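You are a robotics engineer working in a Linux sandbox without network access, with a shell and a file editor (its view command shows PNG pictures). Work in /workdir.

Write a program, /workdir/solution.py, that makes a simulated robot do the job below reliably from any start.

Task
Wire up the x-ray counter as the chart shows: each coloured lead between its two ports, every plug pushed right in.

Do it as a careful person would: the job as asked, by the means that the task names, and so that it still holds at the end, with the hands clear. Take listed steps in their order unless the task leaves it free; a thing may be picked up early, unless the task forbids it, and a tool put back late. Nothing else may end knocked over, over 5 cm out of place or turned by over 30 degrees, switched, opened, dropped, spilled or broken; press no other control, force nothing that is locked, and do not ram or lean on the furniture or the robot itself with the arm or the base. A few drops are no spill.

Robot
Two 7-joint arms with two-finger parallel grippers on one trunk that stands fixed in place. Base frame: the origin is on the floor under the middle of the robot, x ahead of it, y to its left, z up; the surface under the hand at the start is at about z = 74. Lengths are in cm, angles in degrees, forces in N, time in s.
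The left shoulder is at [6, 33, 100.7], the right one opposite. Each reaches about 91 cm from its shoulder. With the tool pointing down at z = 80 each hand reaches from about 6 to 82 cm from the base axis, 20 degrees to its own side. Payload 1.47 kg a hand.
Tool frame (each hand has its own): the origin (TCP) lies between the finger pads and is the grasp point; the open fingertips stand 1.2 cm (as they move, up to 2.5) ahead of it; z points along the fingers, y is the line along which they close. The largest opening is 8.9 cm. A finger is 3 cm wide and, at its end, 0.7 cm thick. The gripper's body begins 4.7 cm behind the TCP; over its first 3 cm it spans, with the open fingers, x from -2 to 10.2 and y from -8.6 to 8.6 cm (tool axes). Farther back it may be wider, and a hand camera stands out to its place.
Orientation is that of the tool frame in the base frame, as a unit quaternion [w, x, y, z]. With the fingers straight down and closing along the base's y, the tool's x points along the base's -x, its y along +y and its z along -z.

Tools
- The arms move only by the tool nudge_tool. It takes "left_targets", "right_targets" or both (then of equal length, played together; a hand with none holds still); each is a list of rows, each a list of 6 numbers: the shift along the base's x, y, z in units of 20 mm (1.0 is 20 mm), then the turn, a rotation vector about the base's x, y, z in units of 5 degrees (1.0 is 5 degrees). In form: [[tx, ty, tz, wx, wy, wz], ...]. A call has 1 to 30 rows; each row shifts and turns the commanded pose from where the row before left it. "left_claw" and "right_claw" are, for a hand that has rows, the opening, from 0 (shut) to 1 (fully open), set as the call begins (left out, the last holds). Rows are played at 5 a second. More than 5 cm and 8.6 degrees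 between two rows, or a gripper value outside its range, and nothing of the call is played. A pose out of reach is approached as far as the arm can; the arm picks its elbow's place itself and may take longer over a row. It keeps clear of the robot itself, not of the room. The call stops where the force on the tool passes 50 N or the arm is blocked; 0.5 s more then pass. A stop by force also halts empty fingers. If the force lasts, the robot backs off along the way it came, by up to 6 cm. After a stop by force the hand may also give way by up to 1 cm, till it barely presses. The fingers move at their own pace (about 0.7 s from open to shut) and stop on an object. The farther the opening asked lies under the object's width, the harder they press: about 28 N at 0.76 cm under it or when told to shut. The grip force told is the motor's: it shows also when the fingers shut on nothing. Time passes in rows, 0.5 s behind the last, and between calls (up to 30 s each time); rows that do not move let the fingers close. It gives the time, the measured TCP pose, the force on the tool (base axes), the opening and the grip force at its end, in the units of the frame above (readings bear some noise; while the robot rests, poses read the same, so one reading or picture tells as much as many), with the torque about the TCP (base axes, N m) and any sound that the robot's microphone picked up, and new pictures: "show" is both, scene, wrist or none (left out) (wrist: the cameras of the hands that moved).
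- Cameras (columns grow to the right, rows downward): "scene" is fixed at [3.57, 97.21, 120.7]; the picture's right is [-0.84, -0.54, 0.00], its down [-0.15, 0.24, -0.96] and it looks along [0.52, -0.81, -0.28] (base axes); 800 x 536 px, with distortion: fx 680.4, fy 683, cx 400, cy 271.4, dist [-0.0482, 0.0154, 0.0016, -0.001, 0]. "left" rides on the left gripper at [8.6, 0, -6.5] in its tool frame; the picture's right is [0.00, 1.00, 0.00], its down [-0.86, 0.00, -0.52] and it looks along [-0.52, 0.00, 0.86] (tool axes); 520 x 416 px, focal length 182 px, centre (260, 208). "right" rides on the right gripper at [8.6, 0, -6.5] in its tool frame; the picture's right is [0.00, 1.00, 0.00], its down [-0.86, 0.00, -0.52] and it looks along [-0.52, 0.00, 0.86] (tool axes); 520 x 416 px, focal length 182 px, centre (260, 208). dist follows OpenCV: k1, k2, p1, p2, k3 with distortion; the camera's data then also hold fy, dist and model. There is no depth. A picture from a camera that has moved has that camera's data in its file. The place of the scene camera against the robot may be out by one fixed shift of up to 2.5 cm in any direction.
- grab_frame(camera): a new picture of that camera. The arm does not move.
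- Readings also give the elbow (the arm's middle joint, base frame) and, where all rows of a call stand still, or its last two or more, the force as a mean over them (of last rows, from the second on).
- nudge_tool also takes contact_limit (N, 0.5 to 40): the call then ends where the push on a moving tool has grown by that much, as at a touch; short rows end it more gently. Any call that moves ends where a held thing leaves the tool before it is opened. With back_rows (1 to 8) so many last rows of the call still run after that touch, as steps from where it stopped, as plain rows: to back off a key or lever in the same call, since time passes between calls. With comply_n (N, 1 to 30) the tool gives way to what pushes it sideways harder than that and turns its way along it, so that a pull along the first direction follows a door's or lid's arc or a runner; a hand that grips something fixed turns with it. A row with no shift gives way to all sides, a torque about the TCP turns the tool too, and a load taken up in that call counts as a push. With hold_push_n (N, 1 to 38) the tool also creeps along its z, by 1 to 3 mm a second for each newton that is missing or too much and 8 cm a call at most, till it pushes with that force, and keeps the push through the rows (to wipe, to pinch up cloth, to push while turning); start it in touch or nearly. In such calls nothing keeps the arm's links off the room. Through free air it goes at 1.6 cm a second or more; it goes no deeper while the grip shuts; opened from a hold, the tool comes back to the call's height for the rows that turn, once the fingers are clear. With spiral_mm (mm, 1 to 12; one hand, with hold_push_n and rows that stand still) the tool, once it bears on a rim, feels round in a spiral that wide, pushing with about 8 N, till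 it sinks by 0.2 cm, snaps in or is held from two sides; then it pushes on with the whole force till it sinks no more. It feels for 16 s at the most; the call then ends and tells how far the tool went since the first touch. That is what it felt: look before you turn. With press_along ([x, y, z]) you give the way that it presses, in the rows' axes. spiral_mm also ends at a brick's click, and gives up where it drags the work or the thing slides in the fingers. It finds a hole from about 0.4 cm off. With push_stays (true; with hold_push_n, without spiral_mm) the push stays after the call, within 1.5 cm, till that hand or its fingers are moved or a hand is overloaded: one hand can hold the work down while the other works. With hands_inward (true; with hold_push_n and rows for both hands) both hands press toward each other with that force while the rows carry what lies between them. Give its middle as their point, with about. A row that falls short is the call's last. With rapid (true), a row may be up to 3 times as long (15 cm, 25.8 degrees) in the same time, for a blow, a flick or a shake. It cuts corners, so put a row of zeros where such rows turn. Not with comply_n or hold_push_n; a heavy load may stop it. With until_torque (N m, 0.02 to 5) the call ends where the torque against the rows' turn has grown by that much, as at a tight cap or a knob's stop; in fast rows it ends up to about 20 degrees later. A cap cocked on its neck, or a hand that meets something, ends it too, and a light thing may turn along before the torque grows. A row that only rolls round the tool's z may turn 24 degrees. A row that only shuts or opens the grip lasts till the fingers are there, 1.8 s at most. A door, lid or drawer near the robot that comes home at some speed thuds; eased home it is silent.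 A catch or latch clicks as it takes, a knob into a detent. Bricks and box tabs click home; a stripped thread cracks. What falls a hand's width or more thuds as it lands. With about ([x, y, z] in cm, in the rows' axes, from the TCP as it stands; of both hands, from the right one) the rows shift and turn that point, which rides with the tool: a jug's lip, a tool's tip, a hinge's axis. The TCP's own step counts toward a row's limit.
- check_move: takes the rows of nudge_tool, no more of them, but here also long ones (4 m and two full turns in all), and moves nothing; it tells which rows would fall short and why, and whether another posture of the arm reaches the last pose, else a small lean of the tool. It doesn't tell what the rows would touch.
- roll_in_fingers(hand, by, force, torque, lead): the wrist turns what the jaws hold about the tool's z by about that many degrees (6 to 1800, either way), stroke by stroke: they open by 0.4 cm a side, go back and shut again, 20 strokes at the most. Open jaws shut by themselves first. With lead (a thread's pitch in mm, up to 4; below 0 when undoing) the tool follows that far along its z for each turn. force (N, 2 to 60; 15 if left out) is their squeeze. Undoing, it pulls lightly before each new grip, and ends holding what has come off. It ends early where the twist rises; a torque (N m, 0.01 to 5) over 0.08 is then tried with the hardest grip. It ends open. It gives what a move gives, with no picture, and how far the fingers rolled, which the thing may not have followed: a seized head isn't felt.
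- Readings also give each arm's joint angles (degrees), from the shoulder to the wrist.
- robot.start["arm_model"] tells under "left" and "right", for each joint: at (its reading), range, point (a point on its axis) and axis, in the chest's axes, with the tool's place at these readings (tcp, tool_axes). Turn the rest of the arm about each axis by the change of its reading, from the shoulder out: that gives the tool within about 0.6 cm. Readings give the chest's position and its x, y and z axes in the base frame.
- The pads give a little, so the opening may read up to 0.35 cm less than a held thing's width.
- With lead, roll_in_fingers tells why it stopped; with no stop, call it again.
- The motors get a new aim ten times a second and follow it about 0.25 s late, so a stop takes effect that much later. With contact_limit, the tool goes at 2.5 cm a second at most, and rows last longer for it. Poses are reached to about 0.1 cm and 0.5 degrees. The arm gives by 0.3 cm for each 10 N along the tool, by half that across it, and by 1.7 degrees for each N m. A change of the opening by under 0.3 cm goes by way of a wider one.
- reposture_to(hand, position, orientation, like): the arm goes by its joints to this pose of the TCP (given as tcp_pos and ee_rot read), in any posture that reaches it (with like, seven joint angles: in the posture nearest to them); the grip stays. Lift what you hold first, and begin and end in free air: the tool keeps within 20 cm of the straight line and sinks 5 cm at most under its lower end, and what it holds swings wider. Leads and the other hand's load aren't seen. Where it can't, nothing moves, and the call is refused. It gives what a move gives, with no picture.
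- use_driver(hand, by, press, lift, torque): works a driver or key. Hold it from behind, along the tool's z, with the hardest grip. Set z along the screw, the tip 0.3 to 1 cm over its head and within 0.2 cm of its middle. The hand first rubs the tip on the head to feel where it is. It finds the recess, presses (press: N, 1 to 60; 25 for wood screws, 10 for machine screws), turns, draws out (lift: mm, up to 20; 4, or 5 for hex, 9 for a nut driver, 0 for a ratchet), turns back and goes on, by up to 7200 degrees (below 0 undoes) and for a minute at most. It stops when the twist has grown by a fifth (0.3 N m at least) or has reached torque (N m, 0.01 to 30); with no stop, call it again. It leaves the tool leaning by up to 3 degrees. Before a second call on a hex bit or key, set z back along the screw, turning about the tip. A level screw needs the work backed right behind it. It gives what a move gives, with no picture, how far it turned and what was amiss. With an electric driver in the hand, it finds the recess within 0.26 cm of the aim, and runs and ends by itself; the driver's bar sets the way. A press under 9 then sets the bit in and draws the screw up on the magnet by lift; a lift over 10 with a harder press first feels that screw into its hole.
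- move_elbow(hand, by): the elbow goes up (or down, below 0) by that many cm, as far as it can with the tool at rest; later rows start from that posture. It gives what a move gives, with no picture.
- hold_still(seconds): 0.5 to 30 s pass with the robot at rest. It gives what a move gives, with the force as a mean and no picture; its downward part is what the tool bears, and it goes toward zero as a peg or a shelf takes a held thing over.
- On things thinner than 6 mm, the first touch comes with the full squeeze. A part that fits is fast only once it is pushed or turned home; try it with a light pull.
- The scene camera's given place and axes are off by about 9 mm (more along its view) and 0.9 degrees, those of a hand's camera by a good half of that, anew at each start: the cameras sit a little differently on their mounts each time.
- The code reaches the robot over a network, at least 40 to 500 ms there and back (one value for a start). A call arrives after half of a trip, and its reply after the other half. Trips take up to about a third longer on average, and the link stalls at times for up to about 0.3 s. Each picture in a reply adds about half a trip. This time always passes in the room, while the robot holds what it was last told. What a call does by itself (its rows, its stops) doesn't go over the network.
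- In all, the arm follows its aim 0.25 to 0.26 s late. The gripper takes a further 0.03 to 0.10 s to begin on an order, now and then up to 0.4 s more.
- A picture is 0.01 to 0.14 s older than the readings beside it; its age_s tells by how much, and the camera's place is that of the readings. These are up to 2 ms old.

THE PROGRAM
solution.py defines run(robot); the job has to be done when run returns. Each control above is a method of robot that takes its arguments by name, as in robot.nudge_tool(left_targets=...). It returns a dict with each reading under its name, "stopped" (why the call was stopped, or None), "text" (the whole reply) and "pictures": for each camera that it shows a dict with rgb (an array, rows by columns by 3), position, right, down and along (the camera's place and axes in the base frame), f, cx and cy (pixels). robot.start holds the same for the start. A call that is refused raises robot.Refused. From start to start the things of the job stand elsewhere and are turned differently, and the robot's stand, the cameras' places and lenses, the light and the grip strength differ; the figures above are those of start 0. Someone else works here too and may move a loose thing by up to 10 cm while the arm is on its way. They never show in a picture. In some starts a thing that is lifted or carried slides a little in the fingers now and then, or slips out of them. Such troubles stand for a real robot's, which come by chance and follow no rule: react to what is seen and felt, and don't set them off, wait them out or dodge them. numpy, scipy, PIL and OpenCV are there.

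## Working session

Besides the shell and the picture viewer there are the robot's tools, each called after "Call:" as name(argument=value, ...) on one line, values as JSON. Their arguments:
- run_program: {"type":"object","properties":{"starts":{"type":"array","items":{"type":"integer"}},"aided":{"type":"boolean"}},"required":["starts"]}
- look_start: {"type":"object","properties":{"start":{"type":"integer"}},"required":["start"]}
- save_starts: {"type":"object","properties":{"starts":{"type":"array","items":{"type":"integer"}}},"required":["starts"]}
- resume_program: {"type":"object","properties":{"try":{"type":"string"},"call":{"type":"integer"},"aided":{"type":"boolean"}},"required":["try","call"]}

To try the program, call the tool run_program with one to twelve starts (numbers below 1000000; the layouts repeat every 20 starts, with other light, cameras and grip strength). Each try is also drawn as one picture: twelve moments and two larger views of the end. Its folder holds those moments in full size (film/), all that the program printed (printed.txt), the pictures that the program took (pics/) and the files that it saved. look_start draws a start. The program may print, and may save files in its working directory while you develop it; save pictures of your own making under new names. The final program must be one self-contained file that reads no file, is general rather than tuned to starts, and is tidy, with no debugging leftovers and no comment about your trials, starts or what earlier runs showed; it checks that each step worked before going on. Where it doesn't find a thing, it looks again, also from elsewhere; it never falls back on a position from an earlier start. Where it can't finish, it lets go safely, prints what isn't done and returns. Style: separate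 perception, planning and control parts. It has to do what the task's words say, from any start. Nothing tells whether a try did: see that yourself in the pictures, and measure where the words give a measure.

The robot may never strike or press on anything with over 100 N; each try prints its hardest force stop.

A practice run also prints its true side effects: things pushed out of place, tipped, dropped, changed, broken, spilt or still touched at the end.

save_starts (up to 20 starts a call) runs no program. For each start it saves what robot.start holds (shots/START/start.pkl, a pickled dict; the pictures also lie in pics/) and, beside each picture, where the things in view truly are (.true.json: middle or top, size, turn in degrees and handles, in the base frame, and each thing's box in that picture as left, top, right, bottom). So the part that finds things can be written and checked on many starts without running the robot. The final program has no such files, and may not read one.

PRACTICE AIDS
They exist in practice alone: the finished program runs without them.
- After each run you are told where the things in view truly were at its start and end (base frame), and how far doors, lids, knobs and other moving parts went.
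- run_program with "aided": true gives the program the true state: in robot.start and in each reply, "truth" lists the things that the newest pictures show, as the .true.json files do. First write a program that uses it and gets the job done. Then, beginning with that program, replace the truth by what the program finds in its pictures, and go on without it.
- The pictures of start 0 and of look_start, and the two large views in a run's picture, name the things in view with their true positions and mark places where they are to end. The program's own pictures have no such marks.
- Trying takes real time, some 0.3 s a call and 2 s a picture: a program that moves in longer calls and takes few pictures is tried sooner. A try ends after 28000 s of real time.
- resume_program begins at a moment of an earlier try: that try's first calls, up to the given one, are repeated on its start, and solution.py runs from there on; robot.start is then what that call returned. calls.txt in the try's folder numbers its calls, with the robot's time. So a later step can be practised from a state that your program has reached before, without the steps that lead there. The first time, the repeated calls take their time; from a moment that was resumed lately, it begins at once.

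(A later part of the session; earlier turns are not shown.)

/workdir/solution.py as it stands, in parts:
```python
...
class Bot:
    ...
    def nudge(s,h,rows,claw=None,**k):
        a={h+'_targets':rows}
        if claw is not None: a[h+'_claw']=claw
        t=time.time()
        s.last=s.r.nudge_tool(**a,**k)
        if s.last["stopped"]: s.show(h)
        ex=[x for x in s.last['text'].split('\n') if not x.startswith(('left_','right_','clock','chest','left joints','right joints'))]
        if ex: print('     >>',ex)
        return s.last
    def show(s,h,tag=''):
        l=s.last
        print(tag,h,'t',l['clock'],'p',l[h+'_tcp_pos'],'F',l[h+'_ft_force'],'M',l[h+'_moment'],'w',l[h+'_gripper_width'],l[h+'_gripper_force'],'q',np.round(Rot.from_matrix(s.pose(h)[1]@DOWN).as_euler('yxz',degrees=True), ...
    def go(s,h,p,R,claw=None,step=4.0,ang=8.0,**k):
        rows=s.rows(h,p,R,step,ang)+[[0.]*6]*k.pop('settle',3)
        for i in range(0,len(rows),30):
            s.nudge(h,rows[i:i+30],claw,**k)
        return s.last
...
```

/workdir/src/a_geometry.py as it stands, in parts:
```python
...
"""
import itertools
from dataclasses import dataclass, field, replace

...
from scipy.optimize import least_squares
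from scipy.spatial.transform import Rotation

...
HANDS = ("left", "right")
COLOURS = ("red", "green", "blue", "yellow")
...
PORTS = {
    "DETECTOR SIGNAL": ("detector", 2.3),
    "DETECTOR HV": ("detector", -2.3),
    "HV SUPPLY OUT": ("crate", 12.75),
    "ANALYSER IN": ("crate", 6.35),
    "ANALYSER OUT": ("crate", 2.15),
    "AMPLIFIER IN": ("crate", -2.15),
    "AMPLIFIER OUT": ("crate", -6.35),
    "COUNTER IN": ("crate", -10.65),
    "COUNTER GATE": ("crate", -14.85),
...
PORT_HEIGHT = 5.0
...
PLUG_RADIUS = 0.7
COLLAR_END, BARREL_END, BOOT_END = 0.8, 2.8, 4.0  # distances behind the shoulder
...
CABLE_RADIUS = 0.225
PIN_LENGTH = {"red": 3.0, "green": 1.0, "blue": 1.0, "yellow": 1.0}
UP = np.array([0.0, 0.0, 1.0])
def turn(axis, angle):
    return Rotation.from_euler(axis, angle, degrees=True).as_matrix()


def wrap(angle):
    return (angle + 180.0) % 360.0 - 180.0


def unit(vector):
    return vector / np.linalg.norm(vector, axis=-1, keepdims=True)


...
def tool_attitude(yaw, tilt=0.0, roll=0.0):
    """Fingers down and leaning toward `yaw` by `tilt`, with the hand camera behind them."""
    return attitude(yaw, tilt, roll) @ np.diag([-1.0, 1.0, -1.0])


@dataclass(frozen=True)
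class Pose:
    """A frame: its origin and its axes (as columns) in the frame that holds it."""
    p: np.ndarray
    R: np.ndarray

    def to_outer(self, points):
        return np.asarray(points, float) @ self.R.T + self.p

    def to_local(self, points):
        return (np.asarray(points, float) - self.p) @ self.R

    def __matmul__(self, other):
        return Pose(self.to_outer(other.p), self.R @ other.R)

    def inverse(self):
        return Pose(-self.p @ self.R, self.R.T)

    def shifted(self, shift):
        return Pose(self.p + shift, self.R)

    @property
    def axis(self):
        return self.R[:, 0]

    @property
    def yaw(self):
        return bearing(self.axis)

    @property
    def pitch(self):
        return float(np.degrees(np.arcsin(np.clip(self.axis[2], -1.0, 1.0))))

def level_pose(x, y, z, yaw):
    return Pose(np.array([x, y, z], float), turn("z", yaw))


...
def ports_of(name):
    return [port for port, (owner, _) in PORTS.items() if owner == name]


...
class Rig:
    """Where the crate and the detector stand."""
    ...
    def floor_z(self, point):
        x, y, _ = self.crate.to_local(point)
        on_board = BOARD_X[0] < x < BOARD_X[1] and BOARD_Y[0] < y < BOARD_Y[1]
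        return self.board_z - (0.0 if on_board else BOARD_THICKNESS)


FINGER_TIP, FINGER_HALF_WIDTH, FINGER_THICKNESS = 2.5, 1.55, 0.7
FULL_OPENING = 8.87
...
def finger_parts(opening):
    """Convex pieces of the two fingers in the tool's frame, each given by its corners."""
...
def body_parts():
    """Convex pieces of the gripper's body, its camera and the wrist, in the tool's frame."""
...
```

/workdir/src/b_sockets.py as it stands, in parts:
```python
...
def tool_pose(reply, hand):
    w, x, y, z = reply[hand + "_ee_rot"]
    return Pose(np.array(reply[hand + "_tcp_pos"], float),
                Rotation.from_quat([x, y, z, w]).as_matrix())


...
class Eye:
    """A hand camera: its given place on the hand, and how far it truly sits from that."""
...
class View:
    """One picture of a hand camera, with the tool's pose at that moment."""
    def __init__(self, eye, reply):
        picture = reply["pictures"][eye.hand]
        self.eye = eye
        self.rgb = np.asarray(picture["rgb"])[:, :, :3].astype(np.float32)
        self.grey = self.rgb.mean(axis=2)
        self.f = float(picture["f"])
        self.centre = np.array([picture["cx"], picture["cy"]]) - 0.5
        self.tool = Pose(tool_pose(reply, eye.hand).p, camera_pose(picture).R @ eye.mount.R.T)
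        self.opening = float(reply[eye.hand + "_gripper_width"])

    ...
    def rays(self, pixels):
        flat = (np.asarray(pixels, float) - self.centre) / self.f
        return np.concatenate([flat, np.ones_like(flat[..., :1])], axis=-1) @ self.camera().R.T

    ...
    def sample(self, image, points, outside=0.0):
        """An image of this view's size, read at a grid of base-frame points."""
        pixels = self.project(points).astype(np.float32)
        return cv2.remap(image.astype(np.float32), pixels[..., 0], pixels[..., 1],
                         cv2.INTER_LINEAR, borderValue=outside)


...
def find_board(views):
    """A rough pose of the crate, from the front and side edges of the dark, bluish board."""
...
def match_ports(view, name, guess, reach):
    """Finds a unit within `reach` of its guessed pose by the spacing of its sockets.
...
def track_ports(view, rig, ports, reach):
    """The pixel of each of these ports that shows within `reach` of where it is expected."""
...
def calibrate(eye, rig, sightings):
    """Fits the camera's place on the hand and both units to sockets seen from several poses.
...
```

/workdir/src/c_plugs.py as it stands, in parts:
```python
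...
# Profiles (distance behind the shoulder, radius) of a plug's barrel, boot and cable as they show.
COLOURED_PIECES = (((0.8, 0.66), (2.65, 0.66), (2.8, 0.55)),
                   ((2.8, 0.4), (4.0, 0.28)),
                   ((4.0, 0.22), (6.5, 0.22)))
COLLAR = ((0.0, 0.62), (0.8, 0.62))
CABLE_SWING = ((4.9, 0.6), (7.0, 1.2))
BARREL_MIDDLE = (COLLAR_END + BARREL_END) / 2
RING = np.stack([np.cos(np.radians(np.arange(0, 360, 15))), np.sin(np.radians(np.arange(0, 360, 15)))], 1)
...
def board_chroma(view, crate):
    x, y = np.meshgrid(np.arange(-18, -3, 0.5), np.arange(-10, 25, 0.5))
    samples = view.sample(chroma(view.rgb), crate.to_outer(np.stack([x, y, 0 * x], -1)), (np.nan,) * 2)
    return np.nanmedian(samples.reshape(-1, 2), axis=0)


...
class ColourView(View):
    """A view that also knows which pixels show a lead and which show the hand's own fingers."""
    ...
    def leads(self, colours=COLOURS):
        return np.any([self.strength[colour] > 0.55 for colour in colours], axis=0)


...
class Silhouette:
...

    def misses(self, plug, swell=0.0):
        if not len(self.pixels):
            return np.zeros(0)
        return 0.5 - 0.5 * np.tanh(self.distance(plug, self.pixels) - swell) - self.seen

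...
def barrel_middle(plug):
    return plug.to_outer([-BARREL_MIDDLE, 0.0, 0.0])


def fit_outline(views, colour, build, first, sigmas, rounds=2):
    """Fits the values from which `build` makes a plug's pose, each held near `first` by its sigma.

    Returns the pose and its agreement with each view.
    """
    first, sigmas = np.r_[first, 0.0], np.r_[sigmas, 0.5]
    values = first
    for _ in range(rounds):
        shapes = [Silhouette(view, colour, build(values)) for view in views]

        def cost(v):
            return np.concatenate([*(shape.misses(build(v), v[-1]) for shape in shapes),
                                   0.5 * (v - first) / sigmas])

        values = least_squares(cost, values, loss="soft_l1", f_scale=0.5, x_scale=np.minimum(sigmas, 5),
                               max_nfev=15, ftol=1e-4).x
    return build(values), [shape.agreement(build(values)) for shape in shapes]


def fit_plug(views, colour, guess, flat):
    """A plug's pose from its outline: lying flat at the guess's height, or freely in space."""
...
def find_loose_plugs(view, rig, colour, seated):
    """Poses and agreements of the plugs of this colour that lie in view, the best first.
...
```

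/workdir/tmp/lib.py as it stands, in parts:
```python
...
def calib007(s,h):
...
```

```bash
cd /workdir; python - <<'E'
s=open('src/c_plugs.py').read()
s=s.replace('((0.8, 0.66), (2.65, 0.66), (2.8, 0.55))','((0.8, 0.65), (2.67, 0.65), (2.82, 0.52))').replace('((4.0, 0.22), (6.5, 0.22))','((4.0, 0.21), (6.5, 0.21))')
s=s.replace('np.r_[first, 0.0], np.r_[sigmas, 0.5]','np.r_[first, SWELL], np.r_[sigmas, 0.3]').replace('def misses(self, plug, swell=0.0)','def misses(self, plug, swell=SWELL)')
s=s.replace('CABLE_SWING =','SWELL = 0.3  # pixels by which blur widens a coloured outline\nCABLE_SWING =')
s+='''

def fit_held_plug(view, colour, grip):
    """How the plug sits in the fingers, starting from `grip`, and how well that fits the view."""
    def build(v):
        return view.tool @ Grip(*v[:3]).plug_in_tool.shifted([0.0, v[3], 0.0])

    plug, (agreement,) = fit_outline([view], colour, build, [grip.setback, grip.height, grip.tilt, 0.0],
                                     [0.3, 0.15, 5.0, 0.1], rounds=3)
    return Grip.between(view.tool, plug), agreement


def lead_cover(view, plug, xs, ys, z, colours=COLOURS):
    """Square centimetres of lead that show on a level patch, given in the plug's level frame."""
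    step = 0.1
    x, y = np.meshgrid(np.arange(*xs, step), np.arange(*ys, step))
    points = level_pose(*plug.p[:2], z, plug.yaw).to_outer(np.stack([x, y, 0 * x], axis=-1))
    return float(view.sample(view.leads(colours), points).sum() * step ** 2)
'''
open('src/c_plugs.py','w').write(s)
s=open('src/a_geometry.py').read()
s+='''

@dataclass(frozen=True)
class Grip:
    """How a plug sits in the fingers: the TCP's place behind its shoulder and over its axis."""
    setback: float
    height: float
    tilt: float

    @classmethod
    def between(cls, tool, plug):
        """The grip that results when the fingers shut on the plug and bring it to their middle."""
        x, _, z = tool.to_local(plug.p)
        along = plug.axis @ tool.R
        tilt = np.arctan2(along[2], -along[0])
        return cls(float(z * np.sin(tilt) - x * np.cos(tilt)), float(z * np.cos(tilt) + x * np.sin(tilt)),
                   float(np.degrees(tilt)))

    @property
    def tool_in_plug(self):
        return Pose(np.array([-self.setback, 0.0, self.height]), tool_attitude(0.0, self.tilt))

    @property
    def plug_in_tool(self):
        return self.tool_in_plug.inverse()

    @property
    def bite(self):
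        """How far the fingers' lowest corner reaches past the plug's axis."""
        tilt = np.radians(self.tilt)
        return FINGER_TIP * np.cos(tilt) + FINGER_HALF_WIDTH * abs(np.sin(tilt)) - self.height
'''
s=s.replace('import itertools\n','import functools\nimport itertools\n').replace('from scipy.spatial.transform','from scipy.spatial import ConvexHull\nfrom scipy.spatial.transform')
open('src/a_geometry.py','w').write(s)
E
cat > src/d_plan.py <<'E'


# ----------------------------------------------------------------------------------------------
# Planning: room for the hand
# ----------------------------------------------------------------------------------------------

# Boxes (x range, y range, z range) in each unit's frame: housings, knobs, the board's handles.
SOLIDS = {
    "crate": [((0, 14), (-18, 18), (0, 16)),
              *(((-1.2, 0), (y - 1.1, y + 1.1), (9.9, 12.1)) for y in (12.75, 4.25, -4.25)),
              *(((-8.2, 2.2), (y - 0.8, y + 0.8), (0, 2.0)) for y in (44.5, -26.5))],
    "detector": [((0, 13), (-4.5, 4.5), (0, 10.6)), ((-1, 13), (-6, 6), (0, 1.0))],
}
SIDE = {"left": 1.0, "right": -1.0}
TRAVEL_HEIGHT = 10.5  # of the TCP over the board: the fingers then pass over every lead
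GRIP_TILT, GRIP_SETBACK = 16.0, 2.6
FLOOR_GAP = 0.07


def surface_points(part, spacing):
    points = []
    for a, b, c in part[ConvexHull(part).simplices]:
        n = int(np.ceil(max(np.linalg.norm(b - a), np.linalg.norm(c - a), np.linalg.norm(c - b)) / spacing))
        points += [a + (b - a) * i / n + (c - a) * j / n for i in range(n + 1) for j in range(n + 1 - i)]
    cells = np.unique(np.round(np.array(points) / spacing), axis=0, return_index=True)[1]
    return np.vstack([part, np.array(points)[cells]])


@functools.lru_cache(maxsize=None)
def body_points():
    return np.vstack([surface_points(part, 1.1) for part in body_parts()])


@functools.lru_cache(maxsize=None)
def hand_points(opening):
    return np.vstack([body_points(), *(surface_points(part, 0.7) for part in finger_parts(opening))])


def plug_points(colour, grip):
    ring = np.c_[np.zeros(len(RING)), PLUG_RADIUS * RING][::3]
    points = np.vstack([ring, ring - [BARREL_END, 0, 0], [[PIN_LENGTH[colour], 0, 0]]])
    return grip.plug_in_tool.to_outer(points)


class Room:
    """What the hand must keep clear of: the units, their knobs, the handles and seated plugs."""

    def __init__(self, rig, seated_ports):
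        self.rig = rig
        self.boxes = {name: list(boxes) for name, boxes in SOLIDS.items()}
        for port in seated_ports:
            name, y = PORTS[port]
            self.boxes[name].append(((-5.5, 0), (y - 0.7, y + 0.7), (PORT_HEIGHT - 0.7, PORT_HEIGHT + 0.7)))

    def clearance(self, tool, points):
        least = np.inf
        for name, boxes in self.boxes.items():
            local = (self.rig.units[name].inverse() @ tool).to_outer(points)[:, None]
            boxes = np.array(boxes)
            gaps = np.maximum(boxes[..., 0] - local, local - boxes[..., 1])
            distance = np.linalg.norm(np.maximum(gaps, 0), axis=-1) + np.minimum(gaps.max(axis=-1), 0)
            least = min(least, distance.min())
        return float(least)


def wrist_angles(hand, pose):
    """Yaw, tilt and roll of the tool, the yaw counted within the turn that this wrist allows."""
    yaw, roll, pitch = Rotation.from_matrix(pose.R @ tool_attitude(0).T).as_euler("ZXY", degrees=True)
    middle = 110.0 * SIDE[hand]
    return np.array([middle + wrap(yaw - middle), -pitch, roll])


def between(hand, start, goal, step, angle):
    """Poses on the straight way from start (left out) to goal, at most a step and an angle apart."""
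    first, last = wrist_angles(hand, start), wrist_angles(hand, goal)
    count = max(1, int(np.ceil(np.linalg.norm(goal.p - start.p) / step)),
                int(np.ceil(1.1 * np.linalg.norm(last - first) / angle)))
    return [Pose(start.p + (goal.p - start.p) * k / count, tool_attitude(*(first + (last - first) * k / count)))
            for k in range(1, count + 1)]


def plan_route(room, hand, start, goal, points):
    """Waypoints to the goal: straight if there is room, else by way of the front or over the top."""
    crate = room.rig.crate

    def out(pose, distance):
        return pose.shifted(crate.axis * min(0.0, -distance - crate.to_local(pose.p)[0]))

    def up(pose):
        return pose.shifted(UP * max(0.0, room.rig.board_z + 22.0 - pose.p[2]))

    def spare(route):
        """The least room on the way, less a margin that narrows near tight ends."""
        least = np.inf
        for a, b in zip([start] + route, route):
            for pose in between(hand, a, b, 1.5, 7.0):
                margin = min(1.5, *(gap - 0.1 + 0.15 * np.linalg.norm(pose.p - end.p) for end, gap in ends))
                least = min(least, room.clearance(pose, points) - margin)
        return least

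    ends = [(pose, room.clearance(pose, points)) for pose in (start, goal)]
    routes = [[goal], [out(goal, 10), goal], [out(start, 11), out(goal, 11), goal],
              [out(start, 14), out(goal, 14), goal], [up(start), up(goal), goal],
              [out(start, 12), up(out(start, 12)), up(out(goal, 12)), out(goal, 12), goal]]
    spares = []
    for route in routes:
        spares.append(spare(route))
        if spares[-1] >= 0:
            return route
    return routes[int(np.argmax(spares))]


def aim_camera(eye, target, distance, yaw, tilt, roll=0.0, aside=26.0):
    """The tool's pose that sees the target `aside` degrees from the fingers' direction."""
    axes = tool_attitude(yaw, tilt, roll)
    sight = axes @ np.array([-np.sin(np.radians(aside)), 0.0, np.cos(np.radians(aside))])
    return Pose(target - distance * sight - axes @ eye.mount.p, axes)


def survey_poses(eye, crate, y):
    """Views of the panels from several sides, from which the camera's true place follows."""
    side, target = SIDE[eye.hand], crate.to_outer([0.0, y, PORT_HEIGHT])
    return [aim_camera(eye, target, distance, crate.yaw + side * yaw, tilt, side * roll)
            for distance, yaw, tilt, roll in ((28, 0, 22, 0), (20, -15, 39, 20), (21, 30, 34, -20), (25, 0, 8, 0))]


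def parking_pose(hand, crate, work_y):
    """Over its own end of the board, out of the way of the other hand, which works at `work_y`."""
    y = max(44.0, work_y + 30.0) if hand == "left" else -26.0
    crowded = abs(y - work_y) < 27.0
    return Pose(crate.to_outer([-22.0 if crowded else -15.0, y, 34.0 if crowded else 23.0]),
                tool_attitude(crate.yaw + 30.0 * SIDE[hand]))


def top_view_pose(room, eye, plug, opening):
    """A pose from which the camera looks nearly straight down on the plug."""
    middle, outward = barrel_middle(plug), -room.rig.crate.axis
    across = plug.R[:, 1] * np.sign(plug.R[:, 1] @ outward + 1e-6)
    poses = [aim_camera(eye, middle + 2.5 * across + back * outward, height, plug.yaw, 0.0, aside=0.0)
             for height, back in ((17, 0), (17, 2), (17, 4), (18, 7), (22, 4), (28, 0))]
    return next((pose for pose in poses if room.clearance(pose, hand_points(opening)) > 1.0), poses[-1])


def choose_hand(plug, crate):
    """The hand whose wrist can turn from the plug's direction to that of the ports."""
    yaw = wrap(plug.yaw - crate.yaw)
    if 20.0 < abs(yaw) < 150.0:
        return "left" if yaw > 0 else "right"
    return "left" if crate.to_local(plug.p)[1] > 5.0 else "right"


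# ----------------------------------------------------------------------------------------------
# Planning: grasps
# ----------------------------------------------------------------------------------------------

@dataclass(frozen=True)
class Grasp:
    tool: Pose
    opening: float
    grip: Grip
    cost: float

    def lifted(self, height):
        """The pose from which the fingers come down beside the plug."""
        return self.tool.shifted(height * unit(self.tool.R @ self.grip.plug_in_tool.R[:, 2]))

    @property
    def fit_to_plug_in(self):
        return self.grip.bite > 0.38 and self.grip.tilt > 13.5 and 2.4 < self.grip.setback < 2.9


def grasp_pose(plug, floor, setback, tilt, roll, opening, gap):
    """The tool's pose round the plug, as deep as the floor lets the open fingers go."""
    frame = Pose(plug.p, plug.R @ turn("x", roll))
    deepest = Grip(setback, 0.0, tilt).bite - 0.66
    tool = frame @ Grip(setback, deepest, tilt).tool_in_plug
    lowest = tool.to_outer(np.vstack(finger_parts(opening)))[:, 2].min()
    return tool.shifted(frame.R[:, 2] * max(0.0, floor + gap - lowest) / frame.R[2, 2])


def plan_grasp(room, colour, plug, view):
    """The best grasp of a loose plug that touches no unit and catches no other lead, or None."""
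    floor = room.rig.floor_z(barrel_middle(plug))
    away = 1.0 if plug.R[:, 1] @ room.rig.crate.axis > 0 else -1.0
    others = [other for other in COLOURS if other != colour]
    options = []
    for setback, opening, gap in itertools.product((GRIP_SETBACK, 2.0, 1.4, 3.2), (2.5, 2.0), (FLOOR_GAP, 0.48)):
        reach = opening / 2 + FINGER_THICKNESS + 0.1
        under = (-setback - 1.0, -setback + 0.7)
        caught = lead_cover(view, plug, (-setback - 1.0, -setback + 2.2), (-0.5, 0.5), plug.p[2] + 0.7, others)
        if gap == FLOOR_GAP:
            caught += sum(lead_cover(view, plug, under, ys, floor + CABLE_RADIUS)
                          for ys in ((-reach, -0.95), (0.95, reach)))
        for tilt, roll in itertools.product((GRIP_TILT, 24.0, 32.0, 6.0), (0, 3, 5, 8, 12, 17, 22, -5, -12)):
            tool = grasp_pose(plug, floor, setback, tilt, away * roll, opening, gap)
            grasp = Grasp(tool, opening, Grip.between(tool, plug), 0.0)
            cost = (10.0 * caught + 3.0 * (not grasp.fit_to_plug_in) - 3.0 * grasp.grip.bite + 0.02 * abs(roll)
                    + 0.04 * abs(tilt - GRIP_TILT) + 0.3 * abs(setback - GRIP_SETBACK) - 0.4 * opening)
            if grasp.grip.bite > 0.1:
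                options.append(replace(grasp, cost=cost))
    for grasp in sorted(options, key=lambda option: option.cost):
        points = hand_points(grasp.opening)
        if (grasp.tool.to_outer(body_points())[:, 2].min() > floor + 2.0
                and all(room.clearance(grasp.lifted(h), points) > 0.35 for h in (0.0, 1.5, 3.0))):
            return grasp
    return None


def rise_pose(room, pose, points):
    """Where to go from a low pose to reach the travelling height: up, and outward if need be."""
    rise = UP * max(0.0, room.rig.board_z + TRAVEL_HEIGHT - pose.p[2])
    start = min(room.clearance(pose, points), 0.8) - 0.1

    def spare(goal):
        return min(room.clearance(pose.shifted((goal.p - pose.p) * k / 6), points) for k in range(1, 7))

    goals = [pose.shifted(rise - outward * room.rig.crate.axis) for outward in (0.0, 1.0, 2.0, 3.5, 6.0)]
    return next((goal for goal in goals if spare(goal) >= start), max(goals, key=spare))


def plugging_pose(port, grip, gap):
    """The tool's pose with the plug in line with the port and its shoulder `gap` short of it."""
    return (port @ grip.tool_in_plug).shifted(-gap * port.axis)
E
cat > src/e_control.py <<'E'


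# ----------------------------------------------------------------------------------------------
# Control: one arm
# ----------------------------------------------------------------------------------------------

STILL = [0.0] * 6
NARROW = 2.5  # the opening with which an empty hand travels


class Hitch(Exception):
    """A step did not work; the job looks again and retries."""


def row_between(a, b):
    spin = Rotation.from_matrix(b.R @ a.R.T).as_rotvec(degrees=True)
    return [float(value) for value in (*(b.p - a.p) / 2.0, *spin / 5.0)]


class Arm:
    """Moves one hand and keeps its latest readings, its camera and its own measure of the rig."""

    def __init__(self, robot, hand):
        self.robot, self.hand = robot, hand
        self.reply = robot.start
        self.eye = Eye(robot.start, hand)
        self.rig = None
        self.load = None  # colour and grip of the plug in the fingers

    @property
    def pose(self):
        return tool_pose(self.reply, self.hand)

    @property
    def opening(self):
        return float(self.reply[self.hand + "_gripper_width"])

    @property
    def force(self):
        return np.array(self.reply.get(self.hand + "_mean force", self.reply[self.hand + "_ft_force"]))

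    @property
    def points(self):
        points = hand_points(round(self.opening * 4) / 4)
        return points if self.load is None else np.vstack([points, plug_points(*self.load)])

    def heard(self, sound):
        return any(line.startswith("heard") and sound in line for line in self.reply["text"].splitlines())

    def play(self, rows, opening=None, look=False, **options):
        """Plays the rows. Returns why they were stopped, or None."""
        if opening is not None:
            options[self.hand + "_claw"] = float(np.clip(opening / FULL_OPENING, 0.0, 1.0))
        for first in range(0, len(rows), 30):
            show = "wrist" if look and first + 30 >= len(rows) else "none"
            self.reply = self.robot.nudge_tool(**{self.hand + "_targets": rows[first:first + 30]},
                                               show=show, **options)
            if self.reply["stopped"]:
                break
        return self.reply["stopped"]

    def rows_along(self, waypoints, step):
        rows, last = [], self.pose
        for waypoint in waypoints:
            if np.abs(row_between(last, waypoint)).max() > 0.005:
                for pose in between(self.hand, last, waypoint, step, min(8.0, 2.4 * step)):
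                    rows.append(row_between(last, pose))
                    last = pose
                rows.append(STILL)
        return rows + [STILL]

    def move(self, *waypoints, step=4.0, opening=None, look=False):
        """Goes through free air; with `look`, returns the view from the last waypoint."""
        stopped = self.play(self.rows_along(waypoints, step) + [STILL] * look, opening, look)
        if stopped:
            raise Hitch(f"the {self.hand} hand was stopped: {stopped}")
        if np.linalg.norm(self.pose.p - waypoints[-1].p) > 1.5:
            raise Hitch(f"the {self.hand} hand fell short of its goal")
        return ColourView(self.eye, self.reply) if look else None

    def look(self):
        self.play([STILL], look=True)
        return ColourView(self.eye, self.reply)

    def line_up(self, goal, free_axis, tolerance=0.06):
        """Corrects the pose until it is right across `free_axis`; along it, less care is taken."""
        for _ in range(5):
            error = goal.p - self.pose.p
            along = error @ free_axis
            turned = 5.0 * np.linalg.norm(row_between(self.pose, goal)[3:])
            if np.linalg.norm(error - along * free_axis) < tolerance and abs(along) < 0.3 and turned < 1.0:
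                break
            self.move(goal, step=1.5)
            tolerance += 0.015

    def feel_to(self, goal, limit):
        """Goes slowly to the goal or to the first touch. Returns whether it touched."""
        return bool(self.play(self.rows_along([goal], 0.3), contact_limit=limit))

    def set_opening(self, opening):
        self.play([STILL] * 2, opening)

    def keep_elbow_in(self):
        """Raises an elbow that leans outward, so that the arm stays within the shoulders' width."""
        if SIDE[self.hand] * self.reply[self.hand + "_elbow"][1] > 37.0:
            self.reply = self.robot.move_elbow(hand=self.hand, by=6.0)


# ----------------------------------------------------------------------------------------------
# Control: the job
# ----------------------------------------------------------------------------------------------

WIRING = {"red": ["DETECTOR HV", "HV SUPPLY OUT"], "green": ["DETECTOR SIGNAL", "AMPLIFIER IN"],
          "blue": ["ANALYSER IN", "AMPLIFIER OUT"], "yellow": ["ANALYSER OUT", "COUNTER IN"]}
HELD_WIDTH = (1.05, 1.56)


class Job:
    def __init__(self, robot):
        self.robot = robot
        self.arms = {hand: Arm(robot, hand) for hand in HANDS}
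        self.wiring = WIRING
        self.seated = {}  # port: colour
        self.loose = {colour: [] for colour in COLOURS}  # last seen poses of the loose plugs

    # Moving about

    def room(self, arm):
        return Room(arm.rig, self.seated)

    def rise(self, arm):
        if arm.pose.p[2] < arm.rig.board_z + TRAVEL_HEIGHT - 0.5:
            arm.move(rise_pose(self.room(arm), arm.pose, arm.points), step=2.0)

    def travel(self, arm, goal, *onward, look=False, opening=None):
        """Takes the hand over the leads and round the units to the goal, then straight onward."""
        self.rise(arm)
        route = plan_route(self.room(arm), arm.hand, arm.pose, goal, arm.points)
        return arm.move(*route, *onward, step=2.5 if arm.load else 4.0, look=look, opening=opening)

    def park(self, arm, work_y):
        goal = parking_pose(arm.hand, arm.rig.crate, work_y)
        if np.linalg.norm(goal.p - arm.pose.p) > 3.0:
            self.travel(arm, goal, opening=NARROW)
            arm.keep_elbow_in()

    def take_turn(self, hand, *places):
        """Parks the other hand clear of these places, and returns this one's arm."""
        arm, other = self.arms[hand], self.arms[HANDS[1 - HANDS.index(hand)]]
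        ys = [arm.rig.crate.to_local(place)[1] for place in places]
        self.park(other, min(ys) if hand == "left" else max(ys))
        return arm

    # Looking

    def survey(self, arm):
        """Finds both units, calibrates this hand's camera on their sockets, and notes the plugs."""
        y = 13.0 if arm.hand == "left" else 0.0
        self.take_turn(arm.hand, arm.rig.crate.to_outer([0, y, 0]))
        view = self.travel(arm, survey_poses(arm.eye, arm.rig.crate, y)[0], look=True, opening=NARROW)
        crate = match_ports(view, "crate", arm.rig.crate, 4.0)
        detector = crate and match_ports(view, "detector", crate[0] @ level_pose(0, 30, 0, 0), 4.0)
        if not detector:
            raise Hitch("the sockets were not found")
        arm.rig = Rig({"crate": crate[0], "detector": detector[0]})
        arm.eye.neutral = board_chroma(view, arm.rig.crate)
        sightings = [(view, {**crate[1], **detector[1]})]
        for pose in survey_poses(arm.eye, arm.rig.crate, y)[1:]:
            view = self.travel(arm, pose, look=True)
            sightings.append((view, track_ports(view, arm.rig, PORTS, 1.2)))
            arm.rig, miss = calibrate(arm.eye, arm.rig, sightings)
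        if miss > 0.5:
            raise Hitch("the sockets' places do not agree between the views")
        self.note_plugs(arm, self.travel(arm, self.overview_pose(arm, y + 8.0 * SIDE[arm.hand]), look=True))

    def overview_pose(self, arm, y):
        crate = arm.rig.crate
        return aim_camera(arm.eye, crate.to_outer([-14.0, y, 0.0]), 29.0, crate.yaw, -10.0, aside=10.0)

    def ports_filled(self, colour):
        return [port for port, seated in self.seated.items() if seated == colour]

    def note_plugs(self, arm, view, colours=COLOURS):
        """Updates the places of the loose plugs; returns those of the last colour that are seen."""
        for colour in colours:
            count = 2 - len(self.ports_filled(colour))
            seen = [plug for plug, _ in find_loose_plugs(view, arm.rig, colour, self.ports_filled(colour))][:count]
            known = list(self.loose[colour])
            for plug in seen:
                nearest = min(known, key=lambda other: np.linalg.norm(other.p - plug.p), default=None)
                if nearest is not None and np.linalg.norm(nearest.p - plug.p) < 15.0:
                    known = [other for other in known if other is not nearest]
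            self.loose[colour] = (seen + known)[:count]
        return seen

    # Handling a plug

    def pick_up(self, arm, colour, plug):
        """Looks closely at a loose plug, grasps it and lifts it. Returns the grasp."""
        room = self.room(arm)
        top = self.travel(arm, top_view_pose(room, arm.eye, plug, NARROW), look=True, opening=NARROW)
        seen = self.note_plugs(arm, top, [colour])
        found = min(seen, key=lambda other: np.linalg.norm(other.p - plug.p), default=None)
        if found is None or np.linalg.norm(found.p - plug.p) > 6.0:
            raise Hitch(f"the {colour} plug is not where it was")
        grasp = plan_grasp(room, colour, found, top)
        if grasp is None:
            raise Hitch(f"no room to grasp the {colour} plug")
        hover = grasp.lifted(3.0)
        near = self.travel(arm, rise_pose(room, hover, arm.points), hover, look=True, opening=grasp.opening)
        plug, agreements = fit_plug([top, near], colour, found, flat=False)
        if min(agreements) < 0.65:
            raise Hitch(f"the {colour} plug has moved")
        floor = arm.rig.floor_z(barrel_middle(plug))
        if abs(plug.pitch) < 4.0 and barrel_middle(plug)[2] < floor + PLUG_RADIUS + 0.15:
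            plug = fit_plug([top, near], colour, found, flat=True)[0]
        grasp = plan_grasp(room, colour, plug, top) or grasp
        arm.move(grasp.lifted(1.3), step=1.5, opening=grasp.opening)
        arm.line_up(grasp.lifted(1.3), UP, 0.12)
        arm.feel_to(grasp.tool, 4.0)
        arm.set_opening(0.0)
        if not HELD_WIDTH[0] < arm.opening < HELD_WIDTH[1]:
            raise Hitch(f"the fingers did not shut on the {colour} plug alone")
        arm.load = (colour, Grip.between(arm.pose, plug))
        self.loose[colour] = [other for other in self.loose[colour] if other is not found]
        arm.move(grasp.lifted(2.0), step=1.0, look=True)
        return replace(grasp, grip=arm.load[1])

    def put_down(self, arm, plug):
        """Lays the held plug down at this pose and lets go."""
        colour, grip = arm.load
        goal = plug @ grip.tool_in_plug
        self.travel(arm, rise_pose(self.room(arm), goal, arm.points), goal.shifted(1.0 * UP))
        arm.feel_to(goal.shifted(-0.2 * UP), 3.0)
        self.let_go(arm)
        self.loose[colour].append(plug)

    def let_go(self, arm):
        arm.set_opening(NARROW)
        arm.load = None

    def refind_port(self, arm, view, port):
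        """Corrects the unit's place along its panel and in height by the sockets now in view."""
        name = PORTS[port][0]
        panel, camera = arm.rig.units[name], view.camera()
        shifts = []
        for seen, pixel in track_ports(view, arm.rig, [p for p in ports_of(name) if p not in self.seated], 0.8).items():
            ray, centre = view.rays(pixel), arm.rig.port(seen).p
            shifts.append((abs(PORTS[seen][1] - PORTS[port][1]), camera.p + ray * (centre[2] - camera.p[2]) / ray[2] - centre))
        if not shifts:
            raise Hitch(f"{port} is not where it was")
        shift = np.median([shift for _, shift in sorted(shifts, key=lambda item: item[0])[:3]], axis=0)
        arm.rig.units[name] = panel.shifted(shift)

    def plug_in(self, arm, port):
        """Carries the held plug to the port and pushes it home."""
        colour, grip = arm.load
        pin = PIN_LENGTH[colour]
        ready = plugging_pose(arm.rig.port(port), grip, pin + 2.0)
        view = self.travel(arm, rise_pose(self.room(arm), ready, arm.points), ready, look=True)
        self.refind_port(arm, view, port)
        socket = arm.rig.port(port)
        arm.line_up(plugging_pose(socket, grip, pin + 0.6), socket.axis)
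        way = [float(value) for value in socket.axis]
        arm.play([STILL] * int(10 + 3 * pin), hold_push_n=20, press_along=way)
        if not arm.heard("snap"):
            arm.play([STILL] * 10, hold_push_n=26, press_along=way)
        snapped = arm.heard("snap")
        self.ease_off(arm, socket.axis)
        arm.look()
        self.let_go(arm)
        if not snapped:
            raise Hitch(f"the {colour} plug did not snap into {port}")
        self.seated[port] = colour
        arm.move(arm.pose.shifted(-1.0 * socket.axis + 3.0 * UP), step=1.0, look=True)

    def ease_off(self, arm, way):
        """Draws back until the hand no longer pushes."""
        for _ in range(3):
            push = -arm.force @ way
            if push < 4.0:
                break
            arm.play([[float(value) for value in (*(-way * push / 22.0 / 4.0), 0, 0, 0)]] * 2 + [STILL] * 3)

    # The whole job

    def find_rig(self):
        crate = find_board([View(arm.eye, self.robot.start) for arm in self.arms.values()])
        for arm in self.arms.values():
            arm.rig = Rig({"crate": crate, "detector": crate @ level_pose(0, 30, 0, 0)})
        self.arms["right"].keep_elbow_in()
        for hand in ("right", "left"):
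            self.survey(self.arms[hand])
E
cat > dev/tail.py <<'E'


import pickle as _pk, time as _time
np.set_printoptions(precision=2, suppress=True, linewidth=200)
_S = {'n': 0, 'job': None}
def _note(*a):
    with open('log.txt', 'a') as f: print(*a, file=f)
def _loc(arm, pose):
    l = arm.rig.crate.inverse() @ pose
    return f"({l.p[0]:.2f},{l.p[1]:.2f},{l.p[2]:.2f}) y{l.yaw:.0f} p{l.pitch:.1f}"
def _save(name, reply, arm=None):
    d = dict(reply); d['pictures'] = {c: {**p, 'rgb': cv2.imencode('.png', np.asarray(p['rgb']))[1]} for c, p in reply.get('pictures', {}).items()}
    if arm is not None and arm.rig is not None:
        d['dbg'] = dict(hand=arm.hand, error=arm.eye.error, neutral=arm.eye.neutral, mount=(arm.eye.mount.p, arm.eye.mount.R),
                        rig={k: (u.p, u.R) for k, u in arm.rig.units.items()}, seated=dict(_S['job'].seated),
                        load=arm.load and (arm.load[0], arm.load[1].setback, arm.load[1].height, arm.load[1].tilt))
    _pk.dump(d, open(name + '.pkl', 'wb'))
_play = Arm.play
def _play2(self, rows, opening=None, look=False, **o):
    r = _play(self, rows, opening, look, **o); l = self.reply; h = self.hand; _S['n'] += 1
    ex = [x[:110] for x in l['text'].split('\n') if not x.startswith(('left_', 'right_', 'clock', 'chest', 'left joints', 'right joints', 'stops so far', 'hardest press'))]
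    tag = ''
    if l.get('pictures'): tag = f"PIC {_S['n']:03d}"; _save(f"v{_S['n']:03d}", l, self)
    a = wrist_angles(h, self.pose); p = self.rig.crate.to_local(self.pose.p) if self.rig else self.pose.p
    _note(f"  {_S['n']:3d} t{l['clock']:6.1f} {h[0]} n{len(rows):2d} p{p} a{np.round(a,1)} F{np.round(self.force,1)} w{self.opening:.2f} g{l[h+'_gripper_force']:.0f} ey{l[h+'_elbow'][1]:.0f}", {k: v for k, v in o.items() if k != 'press_along'} or '', tag, ex or '')
    if l.get('pictures') and 'truth' in l and self.load:
        T = [t for t in l['truth'] if t['name'] == self.load[0] + ' plug']
        if T:
            P = self.pose @ self.load[1].plug_in_tool; c = P.to_outer([PIN_LENGTH[self.load[0]] / 2 - 2, 0, 0])
            t = min(T, key=lambda t: np.linalg.norm(t['centre'] - c))
            _note('        truth-believed', t['centre'] - c, 'tilt', t['tilt'], 'believed pitch', round(P.pitch, 1))
    return r
Arm.play = _play2
def _trace(owner, name, show):
    f = getattr(owner, name) if not isinstance(owner, dict) else owner[name]
    def g(*a, **k):
        try: r = f(*a, **k)
        except Hitch as e:
            _note('!!', name, 'HITCH', e); raise
        m = show(r, *a, **k)
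        if m: _note('#', name, m)
        return r
    if isinstance(owner, dict): owner[name] = g
    else: setattr(owner, name, g)
_G = globals()
def _arm(v): return _S['job'].arms[v.eye.hand]
_trace(_G, 'calibrate', lambda r, eye, *a: f"{eye.hand} {eye.error} miss {r[1]:.2f} {r[0].crate.p} {r[0].crate.yaw:.2f}")
_trace(_G, 'find_loose_plugs', lambda r, v, rig, c, *a: r and c + ' ' + '; '.join(f"{_loc(_arm(v), p)} {s:.2f}" for p, s in r))
_trace(_G, 'fit_plug', lambda r, vs, c, g, flat: len(vs) > 1 and f"{c} flat={flat} {_loc(_arm(vs[0]), r[0])} {np.array(r[1])}")
_trace(_G, 'plan_grasp', lambda r, *a, **k: f"open {r.opening} sb {r.grip.setback:.2f} h {r.grip.height:.2f} tilt {r.grip.tilt:.1f} bite {r.grip.bite:.2f} roll {wrist_angles('left', r.tool)[2]:.0f} cost {r.cost:.2f}" if r else 'none')
_trace(_G, 'fit_held_plug', lambda r, *a: f"{r[0].setback:.2f} {r[0].height:.2f} {r[0].tilt:.1f} agree {r[1]:.2f}")
_trace(Job, 'refind_port', lambda r, job, arm, view, port: f"{port} {arm.rig.port(port).p}")
def _scene(job, name):
    _save(name, job.robot.grab_frame(camera='scene'))
_init = Job.__init__
def _init2(self, robot):
    _init(self, robot); _S['job'] = self
Job.__init__ = _init2
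E
cat > dev/x1.py <<'E'

def run(robot):
    t0=_time.time()
    job = Job(robot)
    job.find_rig()
    def end(c, side, arm): return max(job.loose[c], key=lambda p: side * p.p[1])
    try:
        p = end('red', 1, None); arm = job.take_turn('left', p.p)
        job.pick_up(arm, 'red', p)
        job.put_down(arm, p.shifted(arm.rig.crate.R[:, 1] * 17 - UP * 0.8))
        job.rise(arm)
        job.note_plugs(arm, job.travel(arm, job.overview_pose(arm, 25), look=True))
    except Hitch as e: print('drag', e)
    for k, (c, side) in enumerate([('yellow', 1), ('blue', 1), ('green', -1), ('blue', -1), ('yellow', -1), ('red', -1), ('red', 1), ('green', 1)]):
        port = WIRING[c][0 if side > 0 else 1]
        for attempt in range(2):
            _note('=====', c, side, port)
            try:
                if not job.loose[c]: raise Hitch('no plug known')
                p = end(c, side, None); h = choose_hand(p, job.arms['left'].rig.crate)
                arm = job.take_turn(h, p.p, job.arms[h].rig.port(port).p)
                job.pick_up(arm, c, p)
                job.plug_in(arm, port)
                print(c, port, 'ok', arm.reply['clock'])
            except Hitch as e:
                print(c, port, e); job.let_go(arm)
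            job.note_plugs(arm, job.travel(arm, job.overview_pose(arm, 9 + 9 * SIDE[arm.hand]), look=True))
            if port in job.seated: break
    for a in job.arms.values(): job.park(a, 9)
    print('real', _time.time() - t0)
E
cat > dev/build.sh <<'E'
#!/bin/sh
cd /workdir; cat src/a_geometry.py src/b_sockets.py src/c_plugs.py src/d_plan.py src/e_control.py "$@" > solution.py; python -m py_compile solution.py
E
chmod +x dev/build.sh; dev/build.sh dev/tail.py dev/x1.py
cat > tmp/t_plan.py <<'E'
exec(open('tmp/lib.py').read())
s=4
for h in HANDS:
    eye,rig=calib007(s,h); room=Room(rig,[])
    v=ColourView(eye,load(f'runs/007_start{s}/{h}4.pkl'))
    for c in COLOURS:
        for p,a in find_loose_plugs(v,rig,c,[]):
            t=time.time(); g=plan_grasp(room,c,p,v); t1=time.time()
            print(h,c,g.opening,g.grip,round(g.grip.bite,2),wrist_angles(h,g.tool),rig.crate.to_local(g.tool.p),round(g.cost,2),round(t1-t,2),len(hand_points(2.5)))
            tv=top_view_pose(room,eye,p,2.5); pts=np.vstack([hand_points(1.5),plug_points(c,g.grip)])
            a=rise_pose(room,g.lifted(2),pts); rd=plugging_pose(rig.port('ANALYSER OUT'),g.grip,PIN_LENGTH[c]+2); b=rise_pose(room,rd,pts)
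            t=time.time(); r=plan_route(room,h,a,b,pts)
            print('   top',rig.crate.to_local(tv.p),'rise',rig.crate.to_local(a.p),[rig.crate.to_local(x.p) for x in r],round(time.time()-t,2), room.clearance(plugging_pose(rig.port('ANALYSER OUT'),g.grip,0),hand_points(1.5)))
E
python tmp/t_plan.py
```

```text
left red 2.5 Grip(setback=2.6000000000000014, height=2.2003921413621295, tilt=15.999999999999995) 0.63 [90.25 16.    0.  ] [-9.82 35.15  2.9 ] -2.89 0.28 1648
   top [-12.46  44.57  11.33] rise [-9.82 35.15 10.5 ] [array([-7.6 ,  2.15, 10.5 ])] 0.05 0.3588184839793751
left blue 2.0 Grip(setback=2.6000000000000014, height=2.346716371703894, tilt=15.999999999999996) 0.48 [90.24 16.   -5.  ] [-6.32 20.15  3.04] -2.15 0.22 1648
   top [-8.75 29.58 11.33] rise [-6.49 20.15 10.5 ] [array([-10.  ,   2.15,  10.5 ]), array([-5.6 ,  2.15, 10.5 ])] 0.07 0.4209509817531156
left yellow 2.5 Grip(setback=2.6000000000000005, height=2.20039214136213, tilt=15.999999999999996) 0.63 [90.29 16.    0.  ] [-13.5   23.17   2.9 ] -2.89 0.17 1648
   top [-16.15  32.59  11.33] rise [-13.5   23.17  10.5 ] [array([-5.6 ,  2.15, 10.5 ])] 0.03 0.3588184839793752
right red 2.5 Grip(setback=2.600000000000001, height=2.2003921413621303, tilt=15.999999999999996) 0.63 [-90.09  16.     0.  ] [-9.75 -3.19  2.9 ] -2.89 0.18 1648
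   top [-12.25 -12.52  11.24] rise [-9.75 -3.19 10.5 ] [array([-7.6 ,  2.15, 10.5 ])] 0.04 0.3588184839793773
right green 2.5 Grip(setback=2.6000000000000005, height=2.20039214136213, tilt=15.999999999999996) 0.63 [-90.1  16.    0. ] [-17.12 -19.7    2.9 ] -2.89 0.17 1648
   top [-19.61 -29.03  11.24] rise [-17.12 -19.7   10.5 ] [array([-5.6 ,  2.15, 10.5 ])] 0.04 0.3588184839793773
right blue 2.0 Grip(setback=2.599999999999999, height=2.3467163717038937, tilt=15.999999999999995) 0.48 [-89.95  16.     5.  ] [ -6.27 -14.17   3.04] -2.15 0.2 1648
   top [ -8.53 -23.51  11.24] rise [ -6.44 -14.17  10.5 ] [array([-10.  ,   2.15,  10.5 ]), array([-5.6 ,  2.15, 10.5 ])] 0.07 0.4209509817531085
right yellow 2.5 Grip(setback=2.600000000000001, height=2.2003921413621303, tilt=15.999999999999996) 0.63 [-90.32  16.     0.  ] [-13.44 -11.17   2.9 ] -2.89 0.23 1648
   top [-15.97 -20.49  11.24] rise [-13.44 -11.17  10.5 ] [array([-5.6 ,  2.15, 10.5 ])] 0.03 0.3588184839793773
```

Call:
run_program(starts=[3,9], aided=true)

```text
start 3: the program ran to its end; ended at 490 s after 191 calls; force stops 0; side effects: none; picture: runs/008_start3/film.png
truly, at the start (base frame, cm): red lead middle [39.7, 9.0, 75.1]; red plug middle [39.7, 30.3, 75.5], turned 0.0 degrees; red plug middle [39.7, -12.3, 75.5], turned 0.0 degrees; green lead middle [32.3, 2.0, 75.1]; green plug middle [32.3, 31.8, 75.5], turned 1.0 degrees; green plug middle [32.3, -27.8, 75.5], turned 0.0 degrees; blue lead middle [43.4, -4.0, 75.1]; blue plug middle [43.4, 14.3, 75.5], turned 0.0 degrees; blue plug middle [43.4, -22.3, 75.5], turned 0.0 degrees; yellow lead middle [36.0, -1.0, 75.1]; yellow plug middle [36.0, 17.3, 75.5], turned 180.0 degrees; yellow plug middle [36.0, -19.3, 75.5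], turned 0.0 degrees; module crate middle [55.9, -7.0, 82.8], turned -90.0 degrees; counter board middle [46.5, 2.0, 75.4], turned -90.0 degrees; point detector middle [56.5, 23.0, 80.1], turned -90.0 degrees
truly, at the end (base frame, cm): red lead middle [36.5, 13.5, 76.5]; red plug middle [49.0, 20.7, 79.8], turned -90.0 degrees; red plug middle [46.2, 2.8, 75.8], turned -97.0 degrees; green lead middle [33.6, 7.1, 76.0]; green plug middle [45.0, 27.2, 75.5], turned -71.0 degrees; green plug middle [48.0, -9.2, 79.8], turned -97.0 degrees; blue lead middle [40.3, -6.5, 77.4]; blue plug middle [48.0, -0.6, 79.8], turned 75.0 degrees; blue plug middle [48.0, -13.5, 79.9], turned -86.0 degrees; yellow lead middle [37.4, -9.5, 76.4]; yellow plug middle [48.0, -4.8, 79.7], turned 74.0 degrees; yellow plug middle [45.0, -19.1, 75.5], turned -109.0 degrees; point detector middle [56.7, 23.0, 80.1], turned -90.0 degrees; module crate middle [56.0, -7.0, 82.8], turned -90.0 degrees; counter board middle [46.5, 2.0, 75.4], turned -90.0 degrees
yellow ANALYSER OUT ok 115.0
blue ANALYSER IN ok 160.6
green AMPLIFIER IN ok 205.3
blue AMPLIFIER OUT ok 247.1
yellow COUNTER IN COUNTER IN is not where it was
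yellow COUNTER IN COUNTER IN is not where it was
red HV SUPPLY OUT HV SUPPLY OUT is not where it was
red HV SUPPLY OUT HV SUPPLY OUT is not where it was
red DETECTOR HV the red plug is not where it was
red DETECTOR HV the red plug did not snap into DETECTOR HV
green DETECTOR SIGNAL DETECTOR SIGNAL is not where it was
green DETECTOR SIGNAL DETECTOR SIGNAL is not where it was
real 916.1532011032104

start 9: the program ran to its end; ended at 489 s after 187 calls; force stops 0; side effects: none; picture: runs/008_start9/film.png
truly, at the start (base frame, cm): red lead middle [44.0, 18.2, 75.1]; red plug middle [43.7, 39.5, 75.5], turned 1.0 degrees; red plug middle [44.3, -3.1, 75.5], turned 1.0 degrees; green lead middle [36.7, 11.1, 75.1]; green plug middle [36.3, 40.8, 75.5], turned 3.0 degrees; green plug middle [37.1, -18.7, 75.5], turned 1.0 degrees; blue lead middle [47.9, 5.2, 75.1]; blue plug middle [47.7, 23.5, 75.5], turned 1.0 degrees; blue plug middle [48.2, -13.1, 75.5], turned 1.0 degrees; yellow lead middle [40.5, 8.1, 75.1]; yellow plug middle [40.2, 26.4, 75.5], turned -180.0 degrees; yellow plug middle [40.7, -10.2, 75.5], turned 1.0 degrees; module crate middle [60.4, 2.4, 82.8], turned -89.0 degrees
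truly, at the end (base frame, cm): red lead middle [40.3, 22.3, 76.5]; red plug middle [53.2, 30.0, 79.8], turned -89.0 degrees; red plug middle [49.4, 12.6, 75.5], turned -84.0 degrees; green lead middle [38.4, 16.1, 76.0]; green plug middle [49.4, 36.8, 75.5], turned -70.0 degrees; green plug middle [52.6, 0.1, 79.8], turned 104.0 degrees; blue lead middle [45.3, 3.0, 77.4]; blue plug middle [52.5, 8.7, 79.8], turned -92.0 degrees; blue plug middle [52.6, -4.2, 79.9], turned -85.0 degrees; yellow lead middle [43.2, -1.8, 76.4]; yellow plug middle [52.5, 4.5, 79.7], turned 79.0 degrees; yellow plug middle [51.4, -13.2, 75.5], turned -124.0 degrees; point detector middle [60.7, 32.4, 80.1], turned -89.0 degrees; module crate middle [60.5, 2.4, 82.8], turned -89.0 degrees; counter board middle [51.0, 11.3, 75.4], turned -89.0 degrees
yellow ANALYSER OUT ok 113.4
blue ANALYSER IN ok 158.8
green AMPLIFIER IN ok 205.0
blue AMPLIFIER OUT ok 246.4
yellow COUNTER IN COUNTER IN is not where it was
yellow COUNTER IN the yellow plug did not snap into COUNTER IN
red HV SUPPLY OUT HV SUPPLY OUT is not where it was
red HV SUPPLY OUT HV SUPPLY OUT is not where it was
red DETECTOR HV ok 419.0
green DETECTOR SIGNAL DETECTOR SIGNAL is not where it was
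green DETECTOR SIGNAL DETECTOR SIGNAL is not where it was
real 933.2484109401703
```

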